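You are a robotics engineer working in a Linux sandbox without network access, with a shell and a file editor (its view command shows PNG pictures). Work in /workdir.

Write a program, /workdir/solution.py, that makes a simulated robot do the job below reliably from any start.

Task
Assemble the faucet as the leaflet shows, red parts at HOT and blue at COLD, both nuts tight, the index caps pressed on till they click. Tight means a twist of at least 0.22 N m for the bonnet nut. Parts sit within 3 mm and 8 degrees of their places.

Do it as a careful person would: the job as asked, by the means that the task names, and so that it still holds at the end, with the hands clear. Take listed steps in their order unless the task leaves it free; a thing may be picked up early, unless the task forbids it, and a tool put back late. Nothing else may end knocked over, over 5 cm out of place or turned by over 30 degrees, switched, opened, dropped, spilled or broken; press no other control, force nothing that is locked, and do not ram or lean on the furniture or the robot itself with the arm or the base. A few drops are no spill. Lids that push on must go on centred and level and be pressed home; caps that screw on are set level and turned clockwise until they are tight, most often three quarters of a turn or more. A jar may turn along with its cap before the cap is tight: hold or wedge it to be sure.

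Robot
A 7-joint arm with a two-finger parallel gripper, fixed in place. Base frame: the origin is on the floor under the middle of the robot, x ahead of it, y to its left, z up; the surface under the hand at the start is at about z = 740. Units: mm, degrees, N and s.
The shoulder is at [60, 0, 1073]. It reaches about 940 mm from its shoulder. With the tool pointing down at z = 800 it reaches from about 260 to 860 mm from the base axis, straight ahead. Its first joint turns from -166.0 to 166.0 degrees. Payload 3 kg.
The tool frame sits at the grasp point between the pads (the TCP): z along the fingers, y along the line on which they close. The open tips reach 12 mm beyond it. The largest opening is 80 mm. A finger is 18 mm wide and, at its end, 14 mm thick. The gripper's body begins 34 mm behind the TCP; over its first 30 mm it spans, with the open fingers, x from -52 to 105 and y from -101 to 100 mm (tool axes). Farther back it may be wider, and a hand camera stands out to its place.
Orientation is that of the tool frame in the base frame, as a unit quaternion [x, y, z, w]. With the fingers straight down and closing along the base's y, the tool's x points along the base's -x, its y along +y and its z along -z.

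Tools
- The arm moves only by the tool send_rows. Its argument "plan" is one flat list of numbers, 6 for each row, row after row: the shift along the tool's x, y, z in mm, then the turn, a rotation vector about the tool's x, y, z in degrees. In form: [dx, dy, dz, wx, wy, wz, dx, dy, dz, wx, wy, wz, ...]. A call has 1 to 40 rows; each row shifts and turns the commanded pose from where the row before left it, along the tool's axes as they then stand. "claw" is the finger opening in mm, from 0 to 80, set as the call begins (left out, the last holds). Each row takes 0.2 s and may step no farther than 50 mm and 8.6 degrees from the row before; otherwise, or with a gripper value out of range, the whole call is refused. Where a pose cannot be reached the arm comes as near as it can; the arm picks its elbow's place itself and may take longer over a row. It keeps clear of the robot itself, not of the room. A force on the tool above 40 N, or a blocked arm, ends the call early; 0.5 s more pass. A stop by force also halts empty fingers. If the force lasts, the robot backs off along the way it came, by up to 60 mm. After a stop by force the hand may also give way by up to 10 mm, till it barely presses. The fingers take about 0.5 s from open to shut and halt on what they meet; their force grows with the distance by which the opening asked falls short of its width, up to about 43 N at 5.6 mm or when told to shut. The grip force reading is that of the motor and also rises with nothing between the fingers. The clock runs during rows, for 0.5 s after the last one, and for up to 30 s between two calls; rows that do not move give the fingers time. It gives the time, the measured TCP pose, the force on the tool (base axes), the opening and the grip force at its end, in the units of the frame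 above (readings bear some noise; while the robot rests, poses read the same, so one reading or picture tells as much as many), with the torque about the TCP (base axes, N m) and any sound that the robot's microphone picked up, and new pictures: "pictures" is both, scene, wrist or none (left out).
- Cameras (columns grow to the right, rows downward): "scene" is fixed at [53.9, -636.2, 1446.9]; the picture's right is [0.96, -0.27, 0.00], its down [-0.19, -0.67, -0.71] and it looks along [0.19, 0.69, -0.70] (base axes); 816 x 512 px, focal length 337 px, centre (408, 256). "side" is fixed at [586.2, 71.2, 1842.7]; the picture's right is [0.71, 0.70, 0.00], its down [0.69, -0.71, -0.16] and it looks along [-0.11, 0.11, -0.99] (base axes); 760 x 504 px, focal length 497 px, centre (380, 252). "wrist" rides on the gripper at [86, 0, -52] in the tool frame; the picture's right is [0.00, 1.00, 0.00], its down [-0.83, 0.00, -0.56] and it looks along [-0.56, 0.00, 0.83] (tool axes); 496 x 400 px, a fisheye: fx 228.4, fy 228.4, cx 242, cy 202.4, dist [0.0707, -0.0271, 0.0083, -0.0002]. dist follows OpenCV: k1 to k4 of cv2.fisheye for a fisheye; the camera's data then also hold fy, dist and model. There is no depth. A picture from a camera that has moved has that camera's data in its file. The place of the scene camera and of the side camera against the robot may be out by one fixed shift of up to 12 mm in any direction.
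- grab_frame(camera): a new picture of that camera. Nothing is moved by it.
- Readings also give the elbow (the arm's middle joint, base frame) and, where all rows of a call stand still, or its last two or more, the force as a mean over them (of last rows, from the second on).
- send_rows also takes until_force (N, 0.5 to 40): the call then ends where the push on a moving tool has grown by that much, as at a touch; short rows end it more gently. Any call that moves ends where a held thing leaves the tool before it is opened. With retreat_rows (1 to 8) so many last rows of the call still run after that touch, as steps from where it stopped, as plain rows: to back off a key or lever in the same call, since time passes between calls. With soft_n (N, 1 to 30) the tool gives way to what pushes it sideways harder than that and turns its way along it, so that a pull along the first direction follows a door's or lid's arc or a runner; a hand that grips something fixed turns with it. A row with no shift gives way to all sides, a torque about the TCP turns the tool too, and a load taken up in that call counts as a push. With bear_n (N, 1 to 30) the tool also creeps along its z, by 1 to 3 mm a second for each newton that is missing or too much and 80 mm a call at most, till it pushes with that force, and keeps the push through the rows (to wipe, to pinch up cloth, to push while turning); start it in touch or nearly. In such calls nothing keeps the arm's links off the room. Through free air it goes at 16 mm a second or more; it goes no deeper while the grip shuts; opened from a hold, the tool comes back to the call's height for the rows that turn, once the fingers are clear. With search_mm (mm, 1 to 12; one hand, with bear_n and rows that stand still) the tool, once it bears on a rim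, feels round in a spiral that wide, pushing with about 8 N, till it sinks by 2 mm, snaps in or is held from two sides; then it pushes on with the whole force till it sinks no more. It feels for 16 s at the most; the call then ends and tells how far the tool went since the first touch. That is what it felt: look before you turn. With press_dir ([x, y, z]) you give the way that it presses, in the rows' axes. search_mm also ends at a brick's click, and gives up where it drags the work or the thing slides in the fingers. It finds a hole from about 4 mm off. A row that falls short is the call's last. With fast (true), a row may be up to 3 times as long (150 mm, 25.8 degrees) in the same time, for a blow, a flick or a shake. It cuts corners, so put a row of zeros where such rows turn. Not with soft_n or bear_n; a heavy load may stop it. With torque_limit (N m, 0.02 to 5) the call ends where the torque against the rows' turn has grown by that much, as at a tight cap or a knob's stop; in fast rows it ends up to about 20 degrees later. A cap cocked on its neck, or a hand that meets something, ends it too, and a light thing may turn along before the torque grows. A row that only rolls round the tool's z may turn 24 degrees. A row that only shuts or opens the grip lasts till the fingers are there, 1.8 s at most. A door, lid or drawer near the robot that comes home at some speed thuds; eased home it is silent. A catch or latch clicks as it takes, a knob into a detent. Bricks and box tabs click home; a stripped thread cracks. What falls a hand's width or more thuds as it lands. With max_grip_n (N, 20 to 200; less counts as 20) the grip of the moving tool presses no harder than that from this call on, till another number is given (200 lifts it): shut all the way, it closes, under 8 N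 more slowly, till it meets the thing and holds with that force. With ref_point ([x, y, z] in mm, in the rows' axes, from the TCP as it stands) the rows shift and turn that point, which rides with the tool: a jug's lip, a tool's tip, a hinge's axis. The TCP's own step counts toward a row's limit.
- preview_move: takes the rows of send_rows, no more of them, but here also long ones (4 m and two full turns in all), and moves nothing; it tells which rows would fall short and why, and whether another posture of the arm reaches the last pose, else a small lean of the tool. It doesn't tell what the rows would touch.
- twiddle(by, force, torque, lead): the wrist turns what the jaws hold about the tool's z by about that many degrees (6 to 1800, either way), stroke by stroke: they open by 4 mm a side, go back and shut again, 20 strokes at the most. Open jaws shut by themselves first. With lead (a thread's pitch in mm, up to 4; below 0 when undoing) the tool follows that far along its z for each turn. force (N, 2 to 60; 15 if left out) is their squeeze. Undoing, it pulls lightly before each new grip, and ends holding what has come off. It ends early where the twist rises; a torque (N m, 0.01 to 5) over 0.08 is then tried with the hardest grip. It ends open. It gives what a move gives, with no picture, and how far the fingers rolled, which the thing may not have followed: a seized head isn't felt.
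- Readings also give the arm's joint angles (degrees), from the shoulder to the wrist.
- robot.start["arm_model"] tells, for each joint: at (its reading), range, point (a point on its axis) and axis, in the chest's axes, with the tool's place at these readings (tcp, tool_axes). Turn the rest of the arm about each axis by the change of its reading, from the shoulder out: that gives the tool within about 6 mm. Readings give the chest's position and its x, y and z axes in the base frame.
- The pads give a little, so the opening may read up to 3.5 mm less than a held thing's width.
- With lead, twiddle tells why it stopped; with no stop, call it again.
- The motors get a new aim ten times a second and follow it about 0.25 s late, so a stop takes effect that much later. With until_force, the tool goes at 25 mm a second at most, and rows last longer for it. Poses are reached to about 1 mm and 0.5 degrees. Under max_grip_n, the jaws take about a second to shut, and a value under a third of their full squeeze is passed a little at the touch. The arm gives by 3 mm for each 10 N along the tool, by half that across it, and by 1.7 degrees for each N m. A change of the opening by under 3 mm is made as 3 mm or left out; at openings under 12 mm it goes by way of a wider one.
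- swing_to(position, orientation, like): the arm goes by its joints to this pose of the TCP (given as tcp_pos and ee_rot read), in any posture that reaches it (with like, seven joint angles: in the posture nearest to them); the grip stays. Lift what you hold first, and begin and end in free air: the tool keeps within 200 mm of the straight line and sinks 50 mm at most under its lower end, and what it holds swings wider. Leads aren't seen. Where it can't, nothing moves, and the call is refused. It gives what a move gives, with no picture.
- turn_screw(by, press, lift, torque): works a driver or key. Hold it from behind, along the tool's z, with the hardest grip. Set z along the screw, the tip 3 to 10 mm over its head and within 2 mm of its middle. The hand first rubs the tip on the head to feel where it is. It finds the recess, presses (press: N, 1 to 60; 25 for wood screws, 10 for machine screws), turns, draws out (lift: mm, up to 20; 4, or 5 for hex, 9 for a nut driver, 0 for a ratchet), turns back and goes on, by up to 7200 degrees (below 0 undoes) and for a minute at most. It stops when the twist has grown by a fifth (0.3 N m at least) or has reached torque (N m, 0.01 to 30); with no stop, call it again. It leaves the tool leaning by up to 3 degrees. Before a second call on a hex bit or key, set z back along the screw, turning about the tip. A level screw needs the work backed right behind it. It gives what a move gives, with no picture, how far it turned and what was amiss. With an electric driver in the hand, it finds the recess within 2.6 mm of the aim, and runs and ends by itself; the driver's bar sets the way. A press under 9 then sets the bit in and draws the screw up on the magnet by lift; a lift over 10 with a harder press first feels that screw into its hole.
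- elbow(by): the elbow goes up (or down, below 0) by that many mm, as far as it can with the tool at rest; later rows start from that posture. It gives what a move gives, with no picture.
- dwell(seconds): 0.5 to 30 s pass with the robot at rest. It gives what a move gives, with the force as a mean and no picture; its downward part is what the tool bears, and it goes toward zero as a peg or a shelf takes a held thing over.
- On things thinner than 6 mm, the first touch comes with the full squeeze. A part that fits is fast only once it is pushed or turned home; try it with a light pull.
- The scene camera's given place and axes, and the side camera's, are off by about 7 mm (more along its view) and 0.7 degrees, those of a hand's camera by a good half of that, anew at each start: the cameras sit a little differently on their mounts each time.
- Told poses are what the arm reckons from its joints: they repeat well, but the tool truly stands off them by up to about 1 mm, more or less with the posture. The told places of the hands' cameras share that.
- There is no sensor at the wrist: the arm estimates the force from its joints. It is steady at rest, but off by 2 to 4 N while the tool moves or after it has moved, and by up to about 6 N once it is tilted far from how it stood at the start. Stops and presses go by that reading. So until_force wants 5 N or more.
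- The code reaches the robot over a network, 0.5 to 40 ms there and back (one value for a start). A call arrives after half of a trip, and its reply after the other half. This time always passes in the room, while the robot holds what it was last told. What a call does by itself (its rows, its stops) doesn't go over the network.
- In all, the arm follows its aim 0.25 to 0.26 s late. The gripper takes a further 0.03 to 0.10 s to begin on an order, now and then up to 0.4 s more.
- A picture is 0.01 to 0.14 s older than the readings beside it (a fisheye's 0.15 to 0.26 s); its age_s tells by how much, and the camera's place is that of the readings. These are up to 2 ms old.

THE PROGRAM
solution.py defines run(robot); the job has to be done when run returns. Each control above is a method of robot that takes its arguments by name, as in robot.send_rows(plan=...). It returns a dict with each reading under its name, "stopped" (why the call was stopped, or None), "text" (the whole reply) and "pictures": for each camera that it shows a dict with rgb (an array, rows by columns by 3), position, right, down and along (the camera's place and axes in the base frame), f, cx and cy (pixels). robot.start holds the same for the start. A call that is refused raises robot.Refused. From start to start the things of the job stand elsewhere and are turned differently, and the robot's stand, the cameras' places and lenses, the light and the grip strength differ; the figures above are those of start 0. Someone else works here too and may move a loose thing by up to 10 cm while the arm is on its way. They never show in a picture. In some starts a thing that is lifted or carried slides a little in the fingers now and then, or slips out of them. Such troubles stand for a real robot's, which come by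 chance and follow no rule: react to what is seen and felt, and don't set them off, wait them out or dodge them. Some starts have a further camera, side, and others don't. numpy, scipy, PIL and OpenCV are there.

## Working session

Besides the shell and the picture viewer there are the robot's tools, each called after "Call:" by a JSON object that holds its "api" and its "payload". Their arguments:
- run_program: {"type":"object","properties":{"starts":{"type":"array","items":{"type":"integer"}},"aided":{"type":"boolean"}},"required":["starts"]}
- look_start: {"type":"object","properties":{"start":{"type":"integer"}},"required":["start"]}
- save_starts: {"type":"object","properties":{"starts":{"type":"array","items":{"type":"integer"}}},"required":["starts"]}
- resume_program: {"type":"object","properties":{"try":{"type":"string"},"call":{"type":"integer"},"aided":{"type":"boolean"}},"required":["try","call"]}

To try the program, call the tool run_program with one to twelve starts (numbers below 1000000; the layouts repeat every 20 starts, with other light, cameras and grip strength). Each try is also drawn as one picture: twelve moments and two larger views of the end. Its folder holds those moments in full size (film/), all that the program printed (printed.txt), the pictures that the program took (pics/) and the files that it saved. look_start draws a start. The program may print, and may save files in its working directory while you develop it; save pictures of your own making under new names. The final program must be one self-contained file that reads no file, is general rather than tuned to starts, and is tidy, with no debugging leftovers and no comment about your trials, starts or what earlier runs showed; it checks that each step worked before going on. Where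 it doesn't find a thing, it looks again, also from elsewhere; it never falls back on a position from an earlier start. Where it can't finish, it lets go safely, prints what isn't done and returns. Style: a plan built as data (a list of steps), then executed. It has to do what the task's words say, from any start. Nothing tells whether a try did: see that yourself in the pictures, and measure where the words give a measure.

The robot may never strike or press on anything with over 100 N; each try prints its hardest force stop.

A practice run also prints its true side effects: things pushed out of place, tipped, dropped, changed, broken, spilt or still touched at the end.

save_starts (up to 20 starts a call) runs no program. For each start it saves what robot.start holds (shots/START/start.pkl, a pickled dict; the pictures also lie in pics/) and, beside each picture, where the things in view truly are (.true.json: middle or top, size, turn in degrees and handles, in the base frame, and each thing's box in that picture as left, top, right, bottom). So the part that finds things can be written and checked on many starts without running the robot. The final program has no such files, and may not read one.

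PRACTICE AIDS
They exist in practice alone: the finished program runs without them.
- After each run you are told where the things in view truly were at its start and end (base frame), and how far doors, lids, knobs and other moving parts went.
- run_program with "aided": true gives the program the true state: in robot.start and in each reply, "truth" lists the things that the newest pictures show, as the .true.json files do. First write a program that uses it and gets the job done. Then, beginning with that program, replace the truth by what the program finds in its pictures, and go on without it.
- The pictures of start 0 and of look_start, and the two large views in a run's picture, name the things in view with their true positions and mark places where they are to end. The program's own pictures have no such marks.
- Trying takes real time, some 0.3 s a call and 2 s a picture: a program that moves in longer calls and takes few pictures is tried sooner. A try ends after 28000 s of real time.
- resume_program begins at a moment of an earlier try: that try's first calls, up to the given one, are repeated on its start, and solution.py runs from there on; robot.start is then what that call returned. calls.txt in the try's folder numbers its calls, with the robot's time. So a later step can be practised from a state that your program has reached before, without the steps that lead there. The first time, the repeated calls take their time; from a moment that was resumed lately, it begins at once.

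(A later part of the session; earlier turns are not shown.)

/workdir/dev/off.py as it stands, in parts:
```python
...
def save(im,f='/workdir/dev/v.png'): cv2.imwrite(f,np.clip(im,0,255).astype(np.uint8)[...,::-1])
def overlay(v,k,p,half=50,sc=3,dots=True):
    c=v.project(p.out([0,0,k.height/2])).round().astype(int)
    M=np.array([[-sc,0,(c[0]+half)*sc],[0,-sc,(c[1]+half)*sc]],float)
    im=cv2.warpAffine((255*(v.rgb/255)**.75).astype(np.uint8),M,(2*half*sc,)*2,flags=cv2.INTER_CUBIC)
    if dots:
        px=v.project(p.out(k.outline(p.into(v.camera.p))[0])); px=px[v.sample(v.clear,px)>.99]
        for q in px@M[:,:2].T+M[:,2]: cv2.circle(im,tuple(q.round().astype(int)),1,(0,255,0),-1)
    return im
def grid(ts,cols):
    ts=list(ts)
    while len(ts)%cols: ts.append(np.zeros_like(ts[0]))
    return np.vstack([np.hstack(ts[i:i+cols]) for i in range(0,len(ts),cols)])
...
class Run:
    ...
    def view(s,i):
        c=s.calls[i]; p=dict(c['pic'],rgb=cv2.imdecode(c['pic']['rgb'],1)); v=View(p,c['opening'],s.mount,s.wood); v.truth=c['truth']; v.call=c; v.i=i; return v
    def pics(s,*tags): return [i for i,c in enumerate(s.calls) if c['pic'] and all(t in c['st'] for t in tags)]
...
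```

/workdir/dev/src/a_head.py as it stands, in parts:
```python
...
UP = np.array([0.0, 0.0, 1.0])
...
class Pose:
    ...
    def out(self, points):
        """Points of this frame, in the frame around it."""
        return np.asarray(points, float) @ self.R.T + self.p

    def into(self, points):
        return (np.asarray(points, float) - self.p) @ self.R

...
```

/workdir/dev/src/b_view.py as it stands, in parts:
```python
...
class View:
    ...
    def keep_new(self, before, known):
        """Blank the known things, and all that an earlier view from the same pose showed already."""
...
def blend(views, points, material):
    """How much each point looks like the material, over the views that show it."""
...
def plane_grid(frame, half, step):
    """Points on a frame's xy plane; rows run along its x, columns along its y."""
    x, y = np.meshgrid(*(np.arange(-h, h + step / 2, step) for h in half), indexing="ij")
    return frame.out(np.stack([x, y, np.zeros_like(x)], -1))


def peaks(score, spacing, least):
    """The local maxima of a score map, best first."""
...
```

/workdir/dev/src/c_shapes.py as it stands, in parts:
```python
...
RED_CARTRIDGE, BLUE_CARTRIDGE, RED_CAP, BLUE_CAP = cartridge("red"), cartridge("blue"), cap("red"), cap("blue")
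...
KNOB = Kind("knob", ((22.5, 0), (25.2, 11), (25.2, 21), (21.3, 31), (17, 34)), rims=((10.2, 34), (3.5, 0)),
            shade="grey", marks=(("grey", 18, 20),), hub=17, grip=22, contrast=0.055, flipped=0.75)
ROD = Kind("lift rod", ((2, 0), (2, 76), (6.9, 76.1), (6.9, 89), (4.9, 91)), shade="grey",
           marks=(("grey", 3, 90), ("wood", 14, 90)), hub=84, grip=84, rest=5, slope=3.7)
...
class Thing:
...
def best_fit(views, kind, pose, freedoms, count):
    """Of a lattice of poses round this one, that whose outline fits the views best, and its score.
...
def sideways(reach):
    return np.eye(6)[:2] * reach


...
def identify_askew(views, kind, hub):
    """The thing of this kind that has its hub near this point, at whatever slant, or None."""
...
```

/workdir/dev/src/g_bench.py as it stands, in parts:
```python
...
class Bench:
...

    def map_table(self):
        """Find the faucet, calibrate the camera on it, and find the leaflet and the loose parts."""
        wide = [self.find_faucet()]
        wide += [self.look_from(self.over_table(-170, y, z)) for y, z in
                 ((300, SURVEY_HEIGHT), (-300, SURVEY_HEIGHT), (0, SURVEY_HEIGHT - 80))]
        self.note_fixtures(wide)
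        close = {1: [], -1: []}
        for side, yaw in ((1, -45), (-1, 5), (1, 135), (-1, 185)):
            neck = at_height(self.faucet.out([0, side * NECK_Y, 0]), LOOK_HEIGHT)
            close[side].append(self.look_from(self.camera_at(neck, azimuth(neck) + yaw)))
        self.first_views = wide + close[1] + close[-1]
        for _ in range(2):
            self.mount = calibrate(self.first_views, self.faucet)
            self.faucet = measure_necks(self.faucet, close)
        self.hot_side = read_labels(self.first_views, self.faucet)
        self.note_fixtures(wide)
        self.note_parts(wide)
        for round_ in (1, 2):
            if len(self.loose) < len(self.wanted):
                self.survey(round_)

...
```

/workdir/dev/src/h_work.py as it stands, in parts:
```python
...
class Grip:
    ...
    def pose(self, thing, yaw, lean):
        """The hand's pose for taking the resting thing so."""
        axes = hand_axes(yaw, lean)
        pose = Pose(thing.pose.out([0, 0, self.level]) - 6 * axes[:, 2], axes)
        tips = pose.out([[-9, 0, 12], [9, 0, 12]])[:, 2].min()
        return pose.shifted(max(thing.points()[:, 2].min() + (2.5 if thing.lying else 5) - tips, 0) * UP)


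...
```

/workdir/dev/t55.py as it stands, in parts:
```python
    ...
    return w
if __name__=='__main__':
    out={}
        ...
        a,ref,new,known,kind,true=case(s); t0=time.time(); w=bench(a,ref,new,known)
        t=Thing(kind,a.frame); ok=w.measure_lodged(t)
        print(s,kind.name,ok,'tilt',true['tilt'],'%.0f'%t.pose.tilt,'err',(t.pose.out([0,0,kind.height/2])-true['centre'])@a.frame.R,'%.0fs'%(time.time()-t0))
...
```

Call:
{"api": "run_program", "payload": {"starts": [212,213,214,215,216,217,218,219], "aided": true}}

```text
start 212: the program ran to its end; ended at 834 s after 468 calls; force stops 0; side effects: none; picture: runs/045_start212/film.png
truly, at the start (base frame, mm): red valve cartridge middle [545.0, -91.0, 772.0], turned 56.0 degrees; chrome collar middle [625.0, -104.0, 753.0], turned -93.0 degrees; acrylic knob middle [175.0, -535.0, 757.0], turned -124.0 degrees; blue valve cartridge middle [502.0, -505.0, 772.0], turned -30.0 degrees; chrome collar middle [492.0, -293.0, 753.0], turned -85.0 degrees; acrylic knob middle [356.0, -683.0, 757.0], turned 160.0 degrees; lift rod middle [313.0, -539.0, 790.0], turned -146.0 degrees; bonnet nut middle [705.0, -153.0, 750.0], turned 142.0 degrees; red index cap middle [236.0, -435.0, 747.0], turned -168.0 degrees; bonnet nut middle [781.0, -176.0, 750.0], turned -167.0 degrees; blue index cap middle [339.0, -452.0, 747.0], turned 176.0 degrees; rod block middle [313.0, -537.0, 755.0], turned -146.0 degrees
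truly, at the end (base frame, mm): red valve cartridge middle [552.0, -353.0, 819.0], turned 25.0 degrees; chrome collar middle [552.0, -354.0, 800.0], turned -113.0 degrees; acrylic knob middle [481.0, -426.0, 832.0], turned -94.0 degrees; blue valve cartridge middle [480.0, -425.0, 819.0], turned -30.0 degrees; chrome collar middle [479.0, -426.0, 800.0], turned -116.0 degrees; acrylic knob middle [552.0, -354.0, 832.0], turned -15.0 degrees; lift rod middle [530.0, -400.0, 810.0], turned -86.0 degrees; bonnet nut middle [552.0, -353.0, 805.0], turned 94.0 degrees; red index cap middle [552.0, -353.0, 852.0], turned -137.0 degrees; bonnet nut middle [480.0, -425.0, 805.0], turned 141.0 degrees; blue index cap middle [480.0, -425.0, 852.0], turned -173.0 degrees; leaflet middle [762.0, -534.0, 873.0], turned -127.0 degrees; rod block middle [313.0, -538.0, 755.0], turned -146.0 degrees
[65] insert2<fit [ 608.  -280.3  890.1] heard: thud
[66] INJECT bonnet nut [(10, [-4.0, 141.0, 13.0])]
[68] fit the bonnet nut at HOT: the bonnet nut slipped out of the fingers
[241] fit the collar at COLD: the collar is no longer where it was
[287] INJECT knob [(90, [180.0, -116.0, 25.0])]
[289] fit the knob at HOT: the knob slipped out of the fingers
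[305] LODGED knob False
[322] fit the knob at HOT: the knob slid in the fingers and was put back
[333] fit the knob at HOT: the knob slid in the fingers and was put back

start 213: the program ran to its end; ended at 920 s after 494 calls; force stops 0; side effects: none; picture: runs/045_start213/film.png
truly, at the start (base frame, mm): red valve cartridge middle [274.0, 611.0, 772.0], turned -92.0 degrees; chrome collar middle [367.0, 456.0, 753.0], turned -4.0 degrees; acrylic knob middle [635.0, 321.0, 757.0], turned 171.0 degrees; blue valve cartridge middle [495.0, 590.0, 772.0], turned -98.0 degrees; chrome collar middle [471.0, 387.0, 753.0], turned 24.0 degrees; acrylic knob middle [780.0, 338.0, 757.0], turned -149.0 degrees; lift rod middle [758.0, 245.0, 790.0], turned -76.0 degrees; bonnet nut middle [250.0, 502.0, 750.0], turned -88.0 degrees; red index cap middle [569.0, 171.0, 747.0], turned -168.0 degrees; bonnet nut middle [478.0, 660.0, 750.0], turned 65.0 degrees; blue index cap middle [544.0, 315.0, 747.0], turned 59.0 degrees
truly, at the end (base frame, mm): chrome collar middle [532.0, 444.0, 800.0], turned 80.0 degrees; acrylic knob middle [460.0, 518.0, 832.0], turned -141.0 degrees; blue valve cartridge middle [531.0, 445.0, 819.0], turned 47.0 degrees; chrome collar middle [458.0, 518.0, 800.0], turned 41.0 degrees; acrylic knob middle [531.0, 445.0, 832.0], turned -129.0 degrees; lift rod middle [510.0, 492.0, 810.0], turned -41.0 degrees; bonnet nut middle [531.0, 445.0, 805.0], turned -128.0 degrees; red index cap middle [459.0, 517.0, 852.0], turned -137.0 degrees; bonnet nut middle [459.0, 517.0, 805.0], turned 57.0 degrees; blue index cap middle [531.0, 445.0, 852.0], turned 70.0 degrees
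[44] INJECT blue cartridge [(90, [147.0, 42.0, 10.0])]
[46] fit the blue cartridge at COLD: the blue cartridge slipped out of the fingers
[62] LODGED blue cartridge ([158.0, 27.0, 10.0], 91)
[276] INJECT knob [(90, [145.0, -69.0, 25.0])]
[278] fit the knob at HOT: the knob slipped out of the fingers
[294] LODGED knob ([147.0, -68.0, 21.0], 156)
[299] fit the knob at HOT: the fingers did not close on the knob
[324] fit the knob at HOT: the knob slipped out of the fingers
[340] LODGED knob ([-92.0, -36.0, 21.0], 161)
[348] fit the knob at HOT: the fingers did not close on the knob

start 214: the program ran to its end; ended at 3388 s after 1483 calls; force stops 0; side effects: fc knob hot on the floor; picture: runs/045_start214/film.png
truly, at the start (base frame, mm): red valve cartridge middle [187.0, 688.0, 772.0], turned -147.0 degrees; chrome collar middle [246.0, 716.0, 753.0], turned -50.0 degrees; acrylic knob middle [196.0, 507.0, 757.0], turned 79.0 degrees; blue valve cartridge middle [106.0, 530.0, 772.0], turned -179.0 degrees; chrome collar middle [425.0, 609.0, 753.0], turned 8.0 degrees; acrylic knob middle [396.0, 390.0, 757.0], turned 152.0 degrees; lift rod middle [595.0, 323.0, 790.0], turned -30.0 degrees; bonnet nut middle [62.0, 627.0, 750.0], turned -24.0 degrees; red index cap middle [406.0, 210.0, 747.0], turned 157.0 degrees; bonnet nut middle [162.0, 609.0, 750.0], turned 95.0 degrees; blue index cap middle [354.0, 242.0, 747.0], turned 176.0 degrees
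truly, at the end (base frame, mm): red valve cartridge middle [318.0, 587.0, 819.0], turned -170.0 degrees; chrome collar middle [390.0, 516.0, 800.0], turned -70.0 degrees; acrylic knob middle [-379.0, 325.0, 25.0], turned -4.0 degrees; blue valve cartridge middle [390.0, 516.0, 819.0], turned 150.0 degrees; chrome collar middle [317.0, 587.0, 800.0], turned -59.0 degrees; acrylic knob middle [318.0, 588.0, 832.0], turned -179.0 degrees; lift rod middle [595.0, 323.0, 790.0], turned -30.0 degrees; bonnet nut middle [390.0, 515.0, 805.0], turned -65.0 degrees; red index cap middle [406.0, 210.0, 747.0], turned 157.0 degrees; bonnet nut middle [317.0, 588.0, 805.0], turned 69.0 degrees; blue index cap middle [354.0, 242.0, 747.0], turned 176.0 degrees; rod block middle [594.0, 322.0, 755.0], turned -30.0 degrees; leaflet middle [583.0, 728.0, 873.0], turned -47.0 degrees
[232] insert2<fit [272.8 557.6 889.2] heard: thud
[233] INJECT knob [(90, [-681.0, 355.0, -715.0])]
[235] fit the knob at HOT: the knob slipped out of the fingers
[251] LODGED knob False
[306] LODGED knob False
[336] LODGED knob False
[372] LODGED knob False
[372] fit the knob at COLD: no knob is to be seen
[404] LODGED knob False
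[434] LODGED knob False
[468] LODGED knob False
[468] fit the knob at COLD: no knob is to be seen
[500] LODGED knob False
[532] LODGED knob False
[562] LODGED knob False
[562] fit the knob at COLD: no knob is to be seen
[592] LODGED knob False
[624] LODGED knob False
[660] LODGED knob False
[660] fit the knob at COLD: no knob is to be seen
[690] LODGED knob False
[720] LODGED knob False
[756] LODGED knob False
[756] fit the knob at COLD: no knob is to be seen
[788] LODGED knob False
[820] LODGED knob False
[854] LODGED knob False
[854] fit the knob at COLD: no knob is to be seen
[886] LODGED knob False
[918] LODGED knob False
[954] LODGED knob False
[954] fit the knob at COLD: no knob is to be seen
[994] LODGED knob False
[1024] LODGED knob False
[1060] LODGED knob False
[1060] fit the knob at COLD: no knob is to be seen
[1090] LODGED knob False
[1122] LODGED knob False
[1140] LODGED knob False
[1172] LODGED knob False
[1172] fit the knob at COLD: no knob is to be seen
[1206] LODGED knob False
[1238] LODGED knob False
[1272] LODGED knob False
[1272] fit the knob at COLD: no knob is to be seen
[1304] LODGED knob False
[1334] LODGED knob False
[1362] LODGED knob False
[1367] fit the knob at COLD: the fingers did not close on the knob
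[1383] LODGED knob False
[1415] LODGED knob False
[1445] LODGED knob False
[1479] LODGED knob False
[1479] fit the knob at COLD: no knob is to be seen
[1479] Not done: fit the knob at COLD; fit the red cap at HOT; press the red cap at HOT; fit the blue cap at COLD; press the blue cap at COLD; fit the lift rod at centre

start 215: the program ran to its end; ended at 2400 s after 1081 calls; force stops 0; side effects: fc nut hot on the floor; picture: runs/045_start215/film.png
truly, at the start (base frame, mm): red valve cartridge middle [478.0, 258.0, 772.0], turned -128.0 degrees; chrome collar middle [614.0, 363.0, 753.0], turned 162.0 degrees; acrylic knob middle [517.0, 50.0, 757.0], turned -75.0 degrees; blue valve cartridge middle [721.0, 135.0, 772.0], turned -16.0 degrees; chrome collar middle [455.0, 494.0, 753.0], turned -90.0 degrees; acrylic knob middle [625.0, -288.0, 757.0], turned 32.0 degrees; lift rod middle [625.0, -110.0, 790.0], turned -55.0 degrees; bonnet nut middle [499.0, 343.0, 750.0], turned -1.0 degrees; red index cap middle [503.0, -180.0, 747.0], turned -18.0 degrees; bonnet nut middle [538.0, 241.0, 750.0], turned 81.0 degrees; blue index cap middle [428.0, 134.0, 747.0], turned 113.0 degrees; rod block middle [623.0, -111.0, 755.0], turned -55.0 degrees
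truly, at the end (base frame, mm): red valve cartridge middle [640.0, 191.0, 819.0], turned -148.0 degrees; chrome collar middle [614.0, 363.0, 753.0], turned 162.0 degrees; acrylic knob middle [517.0, 50.0, 757.0], turned -75.0 degrees; blue valve cartridge middle [640.0, 90.0, 819.0], turned 54.0 degrees; chrome collar middle [455.0, 494.0, 753.0], turned -90.0 degrees; acrylic knob middle [625.0, -288.0, 757.0], turned 32.0 degrees; lift rod middle [625.0, -110.0, 790.0], turned -55.0 degrees; bonnet nut middle [-191.0, 173.0, 18.0], turned -78.0 degrees; red index cap middle [503.0, -180.0, 747.0], turned -18.0 degrees; bonnet nut middle [640.0, 191.0, 805.0], turned 52.0 degrees; blue index cap middle [422.0, 103.0, 747.0], turned 155.0 degrees; rod block middle [623.0, -111.0, 755.0], turned -55.0 degrees; leaflet middle [900.0, 114.0, 873.0], turned -81.0 degrees
<fit [598.3 164.2 889. ] heard: thud
[139] insert2<fit [598.2 164.2 889. ] heard: thud, thud
[139] INJECT bonnet nut [(90, [-848.0, 107.0, -722.0])]
[141] fit the bonnet nut at COLD: the bonnet nut slipped out of the fingers
[157] LODGED bonnet nut False
[179] LODGED bonnet nut False
[201] LODGED bonnet nut False
[227] LODGED bonnet nut False
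[243] LODGED bonnet nut False
[243] fit the bonnet nut at COLD: no bonnet nut is to be seen
[267] LODGED bonnet nut False
[289] LODGED bonnet nut False
[315] LODGED bonnet nut False
[331] LODGED bonnet nut False
[331] fit the bonnet nut at COLD: no bonnet nut is to be seen
[355] LODGED bonnet nut False
[377] LODGED bonnet nut False
[403] LODGED bonnet nut False
[419] LODGED bonnet nut False
[419] fit the bonnet nut at COLD: no bonnet nut is to be seen
[443] LODGED bonnet nut False
[465] LODGED bonnet nut False
[489] LODGED bonnet nut False
[489] fit the bonnet nut at COLD: no bonnet nut is to be seen
[511] LODGED bonnet nut False
[535] LODGED bonnet nut False
[559] LODGED bonnet nut False
[577] LODGED bonnet nut False
[577] fit the bonnet nut at COLD: no bonnet nut is to be seen
[599] LODGED bonnet nut False
[621] LODGED bonnet nut False
[645] LODGED bonnet nut False
[663] LODGED bonnet nut False
[663] fit the bonnet nut at COLD: no bonnet nut is to be seen
[685] LODGED bonnet nut False
[709] LODGED bonnet nut False
[733] LODGED bonnet nut False
[751] LODGED bonnet nut False
[751] fit the bonnet nut at COLD: no bonnet nut is to be seen
[773] LODGED bonnet nut False
[795] LODGED bonnet nut False
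[819] LODGED bonnet nut False
[819] fit the bonnet nut at COLD: no bonnet nut is to be seen
[841] LODGED bonnet nut False
[863] LODGED bonnet nut False
[887] LODGED bonnet nut False
[905] LODGED bonnet nut False
[905] fit the bonnet nut at COLD: no bonnet nut is to be seen
[927] LODGED bonnet nut False
[951] LODGED bonnet nut False
[975] LODGED bonnet nut False
[993] LODGED bonnet nut False
[993] fit the bonnet nut at COLD: no bonnet nut is to be seen
[1015] LODGED bonnet nut False
[1037] LODGED bonnet nut False
[1061] LODGED bonnet nut False
[1079] LODGED bonnet nut False
[1079] fit the bonnet nut at COLD: no bonnet nut is to be seen
[1079] Not done: fit the bonnet nut at COLD; tighten the bonnet nut at COLD; fit the collar at HOT; fit the collar at COLD; fit the knob at HOT; fit the knob at COLD; fit the red cap at HOT; press the red cap at HOT; fit the blue cap at COLD; press the blue cap at COLD; fit the lift rod at centre

start 216: the program ran to its end; ended at 3058 s after 1334 calls; force stops 0; side effects: fc knob hot on the floor; picture: runs/045_start216/film.png
truly, at the start (base frame, mm): red valve cartridge middle [513.0, 492.0, 772.0], turned -7.0 degrees; chrome collar middle [422.0, 471.0, 753.0], turned -82.0 degrees; acrylic knob middle [504.0, 227.0, 757.0], turned 169.0 degrees; blue valve cartridge middle [688.0, 174.0, 772.0], turned 1.0 degrees; chrome collar middle [462.0, 98.0, 753.0], turned 75.0 degrees; acrylic knob middle [687.0, 89.0, 757.0], turned -152.0 degrees; lift rod middle [585.0, -171.0, 790.0], turned -113.0 degrees; bonnet nut middle [647.0, 420.0, 750.0], turned -11.0 degrees; red index cap middle [420.0, 8.0, 747.0], turned -50.0 degrees; bonnet nut middle [575.0, 382.0, 750.0], turned 24.0 degrees; blue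 index cap middle [577.0, -97.0, 747.0], turned 170.0 degrees
truly, at the end (base frame, mm): red valve cartridge middle [590.0, 191.0, 819.0], turned -37.0 degrees; chrome collar middle [590.0, 88.0, 800.0], turned -132.0 degrees; acrylic knob middle [297.0, 407.0, 17.0], turned -140.0 degrees; blue valve cartridge middle [590.0, 89.0, 819.0], turned -18.0 degrees; chrome collar middle [591.0, 191.0, 800.0], turned -27.0 degrees; acrylic knob middle [589.0, 191.0, 832.0], turned 129.0 degrees; lift rod middle [585.0, -171.0, 790.0], turned -113.0 degrees; bonnet nut middle [590.0, 89.0, 805.0], turned -46.0 degrees; red index cap middle [420.0, 8.0, 747.0], turned -50.0 degrees; bonnet nut middle [590.0, 191.0, 805.0], turned -16.0 degrees; blue index cap middle [577.0, -97.0, 747.0], turned 170.0 degrees; leaflet middle [849.0, 205.0, 873.0], turned -87.0 degrees
1] LODGED knob False
[301] LODGED knob False
[331] LODGED knob False
[365] LODGED knob False
[370] find<fetch<fit [307.2 123.4 878.6] out of reach, approached as far as the arm can: row 8 (row 8: the arm would meet the robot
[370] fit the knob at COLD: the arm was stopped on its way
[406] LODGED knob False
[436] LODGED knob False
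[472] LODGED knob False
[472] fit the knob at COLD: no knob is to be seen
[504] LODGED knob False
[534] LODGED knob False
[564] LODGED knob False
[569] find<fetch<fit [312.6 113.4 877.9] out of reach, approached as far as the arm can: row 8 (row 8: the arm would meet the robot
[569] fit the knob at COLD: the arm was stopped on its way
[601] LODGED knob False
[631] LODGED knob False
[665] LODGED knob False
[670] find<fetch<fit [292.  160.2 878.3] out of reach, approached as far as the arm can: row 7 (row 7: the arm would meet the robot
[670] fit the knob at COLD: the arm was stopped on its way
[702] LODGED knob False
[734] LODGED knob False
[768] LODGED knob False
[773] find<fetch<fit [307.5 135.6 878.5] out of reach, approached as far as the arm can: row 8 (row 8: the arm would meet the robot
[773] fit the knob at COLD: the arm was stopped on its way
[809] LODGED knob False
[839] LODGED knob False
[875] LODGED knob False
[875] fit the knob at COLD: no knob is to be seen
[907] LODGED knob False
[937] LODGED knob False
[967] LODGED knob False
[972] find<fetch<fit [301.3 146.7 877. ] out of reach, approached as far as the arm can: row 9 (row 9: the arm would meet the robot
[972] fit the knob at COLD: the arm was stopped on its way
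[1008] LODGED knob False
[1040] LODGED knob False
[1074] LODGED knob False
[1074] fit the knob at COLD: no knob is to be seen
[1106] LODGED knob False
[1136] LODGED knob False
[1149] find<fetch<fit [314.2 122.3 877.9] out of reach, approached as far as the arm can: row 9 (row 9: the arm would meet the robot
[1149] fit the knob at COLD: the arm was stopped on its way
[1185] LODGED knob False
[1217] LODGED knob False
[1247] LODGED knob False
[1252] find<fetch<fit [280.8 173.5 878.3] out of reach, approached as far as the arm can: row 9 (row 9: the arm would meet the robot
[1252] fit the knob at COLD: the arm was stopped on its way
[1288] LODGED knob False
[1318] LODGED knob False
[1332] fit the knob at COLD: there is no room to grip the knob
[1332] Not done: fit the knob at COLD; fit the red cap at HOT; press the red cap at HOT; fit the blue cap at COLD; press the blue cap at COLD; fit the lift rod at centre

start 217: the program ran to its end; ended at 870 s after 480 calls; force stops 0; side effects: none; picture: runs/045_start217/film.png
truly, at the start (base frame, mm): red valve cartridge middle [97.0, 818.0, 772.0], turned 100.0 degrees; chrome collar middle [122.0, 443.0, 753.0], turned -138.0 degrees; acrylic knob middle [340.0, 641.0, 757.0], turned 141.0 degrees; blue valve cartridge middle [452.0, 425.0, 772.0], turned -141.0 degrees; chrome collar middle [191.0, 405.0, 753.0], turned -58.0 degrees; acrylic knob middle [573.0, 333.0, 757.0], turned -89.0 degrees; lift rod middle [455.0, 318.0, 790.0], turned -40.0 degrees; bonnet nut middle [224.0, 809.0, 750.0], turned -86.0 degrees; red index cap middle [390.0, 196.0, 747.0], turned -145.0 degrees; bonnet nut middle [193.0, 712.0, 750.0], turned -179.0 degrees; blue index cap middle [307.0, 368.0,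 747.0], turned 13.0 degrees
truly, at the end (base frame, mm): red valve cartridge middle [282.0, 552.0, 819.0], turned -78.0 degrees; chrome collar middle [353.0, 480.0, 800.0], turned -46.0 degrees; acrylic knob middle [282.0, 552.0, 832.0], turned -99.0 degrees; blue valve cartridge middle [354.0, 480.0, 819.0], turned -131.0 degrees; chrome collar middle [283.0, 552.0, 800.0], turned -77.0 degrees; acrylic knob middle [355.0, 480.0, 832.0], turned -79.0 degrees; lift rod middle [332.0, 530.0, 810.0], turned -126.0 degrees; bonnet nut middle [354.0, 480.0, 805.0], turned 177.0 degrees; red index cap middle [282.0, 552.0, 852.0], turned -116.0 degrees; bonnet nut middle [282.0, 552.0, 805.0], turned 153.0 degrees; blue index cap middle [354.0, 480.0, 853.0], turned 20.0 degrees; rod block middle [454.0, 318.0, 755.0], turned -40.0 degrees; leaflet middle [543.0, 688.0, 873.0], turned -35.0 degrees
[40] INJECT red cartridge [(90, [-142.0, 369.0, 10.0])]
[42] fit the red cartridge at HOT: the red cartridge slipped out of the fingers
[58] LODGED red cartridge False
[278] INJECT collar [(0, [-186.0, -13.0, 13.0])]
[280] fit the collar at COLD: the collar slipped out of the fingers
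[296] LODGED collar False
[407] fit the lift rod at centre: the lift rod slipped out of the fingers
[423] LODGED lift rod ([102.0, -86.0, 7.0], 120)
[432] SLIDE move<lower<set_down held lift rod off [-2.2 -0.3 -3.4] tilt 85/3 was [-0.6  0.1  3.6] -8
[452] fit the lift rod at centre: the lift rod does not go into its place
[454] SLIDE move<travel<set_down held lift rod off [-2.6 -0.5 -0.3] tilt 77/-4 was [-2.9 -1.  -0.9] 4
[455] SLIDE move<lower<set_down held lift rod off [ 0.  -0.2 -3. ] tilt 84/3 was [-2.6 -0.5 -0.3] -4

start 218: the program ran to its end; ended at 2290 s after 990 calls; force stops 0; side effects: none; picture: runs/045_start218/film.png
truly, at the start (base frame, mm): red valve cartridge middle [817.0, 230.0, 772.0], turned 85.0 degrees; chrome collar middle [550.0, 281.0, 753.0], turned 73.0 degrees; acrylic knob middle [571.0, 159.0, 757.0], turned 160.0 degrees; blue valve cartridge middle [808.0, 460.0, 772.0], turned 30.0 degrees; chrome collar middle [823.0, 333.0, 753.0], turned -115.0 degrees; acrylic knob middle [609.0, -109.0, 757.0], turned -101.0 degrees; lift rod middle [697.0, -248.0, 790.0], turned -93.0 degrees; bonnet nut middle [698.0, 468.0, 750.0], turned 149.0 degrees; red index cap middle [537.0, -149.0, 747.0], turned 175.0 degrees; bonnet nut middle [615.0, 239.0, 750.0], turned -174.0 degrees; blue index cap middle [614.0, -47.0, 747.0], turned -28.0 degrees; rod block middle [695.0, -247.0, 755.0], turned -93.0 degrees
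truly, at the end (base frame, mm): red valve cartridge middle [740.0, 141.0, 819.0], turned 115.0 degrees; chrome collar middle [739.0, 39.0, 800.0], turned 52.0 degrees; acrylic knob middle [740.0, 142.0, 832.0], turned 170.0 degrees; blue valve cartridge middle [740.0, 39.0, 819.0], turned 159.0 degrees; chrome collar middle [739.0, 141.0, 800.0], turned -106.0 degrees; acrylic knob middle [740.0, 39.0, 832.0], turned -71.0 degrees; lift rod middle [697.0, -248.0, 790.0], turned -93.0 degrees; bonnet nut middle [740.0, 39.0, 805.0], turned 97.0 degrees; red index cap middle [754.0, 113.0, 797.0], turned 143.0 degrees; bonnet nut middle [740.0, 141.0, 805.0], turned 145.0 degrees; blue index cap middle [614.0, -47.0, 747.0], turned -28.0 degrees; rod block middle [695.0, -247.0, 755.0], turned -93.0 degrees; leaflet middle [960.0, -21.0, 873.0], turned -89.0 degrees
[56] fit the blue cartridge at COLD: the blue cartridge slipped out of the fingers
[65] fit the blue cartridge at COLD: the fingers did not close on the blue cartridge
[81] LODGED blue cartridge False
[121] fit the bonnet nut at HOT: the bonnet nut is no longer where it was
[346] INJECT red cap [(155, [15.0, 22.0, 57.0])]
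[348] fit the red cap at HOT: the red cap slipped out of the fingers
[364] LODGED red cap False
[386] LODGED red cap False
[408] LODGED red cap False
[430] LODGED red cap False
[430] fit the red cap at HOT: no red cap is to be seen
[452] LODGED red cap ([14.0, 23.0, 57.0], 162)
[452] fit the red cap at HOT: there is no room to grip the red cap
[468] LODGED red cap False
[490] LODGED red cap False
[512] LODGED red cap False
[536] LODGED red cap False
[536] fit the red cap at HOT: no red cap is to be seen
[558] LODGED red cap False
[580] LODGED red cap False
[602] LODGED red cap False
[602] fit the red cap at HOT: no red cap is to be seen
[624] LODGED red cap False
[648] LODGED red cap False
[670] LODGED red cap False
[670] fit the red cap at HOT: no red cap is to be seen
[692] LODGED red cap ([15.0, 23.0, 57.0], 161)
[692] fit the red cap at HOT: there is no room to grip the red cap
[708] LODGED red cap False
[732] LODGED red cap ([14.0, 23.0, 57.0], 159)
[732] fit the red cap at HOT: there is no room to grip the red cap
[748] LODGED red cap False
[770] LODGED red cap False
[792] LODGED red cap False
[816] LODGED red cap False
[816] fit the red cap at HOT: no red cap is to be seen
[838] LODGED red cap ([14.0, 23.0, 57.0], 159)
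[838] fit the red cap at HOT: there is no room to grip the red cap
[854] LODGED red cap False
[876] LODGED red cap False
[898] LODGED red cap False
[922] LODGED red cap False
[922] fit the red cap at HOT: no red cap is to be seen
[944] LODGED red cap False
[966] LODGED red cap False
[988] LODGED red cap False
[988] fit the red cap at HOT: no red cap is to be seen
[988] Not done: fit the red cap at HOT; press the red cap at HOT; fit the blue cap at COLD; press the blue cap at COLD; fit the lift rod at centre

start 219: the program ran to its end; ended at 813 s after 461 calls; force stops 1, the hardest at 40 N; side effects: none; picture: runs/045_start219/film.png
truly, at the start (base frame, mm): red valve cartridge middle [337.0, 734.0, 772.0], turned 107.0 degrees; chrome collar middle [98.0, 760.0, 753.0], turned 62.0 degrees; acrylic knob middle [329.0, 342.0, 757.0], turned 78.0 degrees; blue valve cartridge middle [166.0, 634.0, 772.0], turned -55.0 degrees; chrome collar middle [25.0, 685.0, 753.0], turned -39.0 degrees; acrylic knob middle [233.0, 454.0, 757.0], turned 24.0 degrees; lift rod middle [453.0, 397.0, 790.0], turned -63.0 degrees; bonnet nut middle [-6.0, 755.0, 750.0], turned -27.0 degrees; red index cap middle [415.0, 249.0, 747.0], turned 79.0 degrees; bonnet nut middle [210.0, 769.0, 750.0], turned -24.0 degrees; blue index cap middle [430.0, 461.0, 747.0], turned -75.0 degrees; rod block middle [451.0, 397.0, 755.0], turned -63.0 degrees; leaflet middle [537.0, 767.0, 873.0], turned -51.0 degrees
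truly, at the end (base frame, mm): red valve cartridge middle [282.0, 623.0, 819.0], turned -141.0 degrees; chrome collar middle [283.0, 624.0, 800.0], turned 52.0 degrees; acrylic knob middle [355.0, 552.0, 832.0], turned 98.0 degrees; blue valve cartridge middle [354.0, 551.0, 819.0], turned -75.0 degrees; chrome collar middle [354.0, 550.0, 800.0], turned -69.0 degrees; acrylic knob middle [282.0, 623.0, 832.0], turned -46.0 degrees; lift rod middle [331.0, 601.0, 810.0], turned -24.0 degrees; bonnet nut middle [354.0, 551.0, 805.0], turned -76.0 degrees; red index cap middle [282.0, 624.0, 853.0], turned 153.0 degrees; bonnet nut middle [282.0, 623.0, 805.0], turned -52.0 degrees; blue index cap middle [354.0, 551.0, 853.0], turned -85.0 degrees; rod block middle [453.0, 397.0, 755.0], turned -63.0 degrees
[28] INJECT red cartridge [(90, [97.0, 16.0, 10.0])]
[30] fit the red cartridge at HOT: the red cartridge slipped out of the fingers
[51] SLIDE move<lower<set_down held red cartridge off [-1.  -0.1 -2.5] tilt 95/5 was [-0.7  0.6  1.1] -2
[51] set_down<fetch<fit [104.2 498.6 752.6] stopped in row 18: the force on the tool passed its limit at 40 N (the readings are from a
[306] INJECT red cap [(180, [183.0, 97.0, 7.0])]
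[308] fit the red cap at HOT: the red cap slipped out of the fingers
[324] LODGED red cap False
[341] fit the red cap at HOT: the hand met something on its way down to the red cap
```

```bash
cd /workdir/dev
cat > t58.py <<'E'
from t55 import *
def events(r):
    idx=r.pics('measure_lodged'); return [idx[i:i+8] for i in range(0,len(idx)-7,8)]
def replay(run,k,kind,show=None):
    a=Run(run); ref=[a.view(i) for i in [i for i in a.pics('map_table') if 'survey' not in a.calls[i]['st']][-8:]]
    new=[a.view(i) for i in events(a)[k]]; T={}
    for v in new:
        for t in v.truth:
            if t['name'] in NAMES and not any(q[0]==t['name'] and np.linalg.norm(np.array(q[1:])-t['centre'])<6 for q in T): T[(t['name'],*t['centre'])]=t
    first0=[t['centre'] for v in ref for t in v.truth]
    known=[];true=None
    for t in T.values():
        q=a.frame.into(t['centre']); seated=abs(q[0])<4 and abs(abs(q[1])-51)<4 and t['tilt']<3
        if NAMES[t['name']] is kind and not seated and np.linalg.norm(np.array(first0)-t['centre'],axis=1).min()>5: true=t
        else: known.append(Thing(NAMES[t['name']],Pose(np.array(t['centre'])-NAMES[t['name']].height/2*UP)))
    for v,b in zip(new,ref): v.keep_new(b,known)
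    cells = plane_grid(a.frame, (140, 190), 4)[:, :, None] + np.arange(-24, 105, 4)[:, None] * UP
    likely = gaussian_filter(blend(new, cells, kind.shade), kind.radius / 8)
    print(run,k,kind.name,'true',true and (a.frame.into(true['centre']).round(),true['tilt']))
    for c in peaks(likely.max(2),15,.2)[:3]:
        hub=cells[c][likely[c].argmax()]; t=identify_askew(new,kind,hub)
        print('   peak',a.frame.into(hub).round(),'%.2f'%likely[c].max(),t and (a.frame.into(t.pose.out([0,0,kind.height/2])).round(),round(t.pose.tilt),round(float(best_fit(new,kind,t.pose,sideways(.01),2)[1]),3)))
    if show is not None and true: show+=[overlay(v,kind,Pose(np.array(true['centre'])-kind.height/2*UP),half=48,sc=2,dots=False) for v in new]
if __name__=='__main__':
    S=[]
    for e in (('045_start213',0,BLUE_CARTRIDGE),('045_start213',1,KNOB),('045_start213',2,KNOB),('045_start217',2,ROD),('045_start218',1,RED_CAP),('045_start218',5,RED_CAP),('045_start212',0,KNOB),('045_start219',0,RED_CAP)): replay(*e,S)
    save(grid(S,8))
E
python t58.py
```

```text
045_start213 0 blue cartridge true (array([147.,  42., -15.]), 90)
   peak [140.  26.   4.] 0.48 (array([145.,  43., -15.]), 89, 0.092)
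   peak [ 56. -98. 104.] 0.21 None
   peak [ 88. -58.  68.] 0.21 None
045_start213 1 knob true (array([145., -69.,   0.]), 90)
   peak [140. -66.   0.] 0.75 None
   peak [-12. -10.  12.] 0.26 None
045_start213 2 knob true (array([-92., -35.,   0.]), 90)
   peak [-92. -38.   0.] 0.68 None
   peak [-40.  34. -24.] 0.28 None
   peak [-16. -14.  16.] 0.27 None
045_start217 2 lift rod true (array([ 67., -89.,   0.]), 115)
   peak [100. -86. -12.] 0.54 None
   peak [-16. -18.  24.] 0.53 None
   peak [ 56. -90.  -8.] 0.50 None
045_start218 1 red cap true (array([15., 22., 32.]), 155)
   peak [16. 18. 28.] 0.40 None
045_start218 5 red cap true (array([15., 22., 32.]), 155)
   peak [16. 22. 20.] 0.40 (array([14., 23., 32.]), 162, 0.081)
045_start212 0 knob true (array([ 180., -116.,    0.]), 90)
   peak [140. -82.  36.] 0.47 None
   peak [ -4. -22. -24.] 0.26 None
   peak [-44.  26. -24.] 0.26 None
045_start219 0 red cap true (array([183.,  97., -18.]), 180)
   peak [140.  82.  32.] 0.39 None
   peak [ 56. 166. 104.] 0.22 None
   peak [140. 122.  24.] 0.21 None
```

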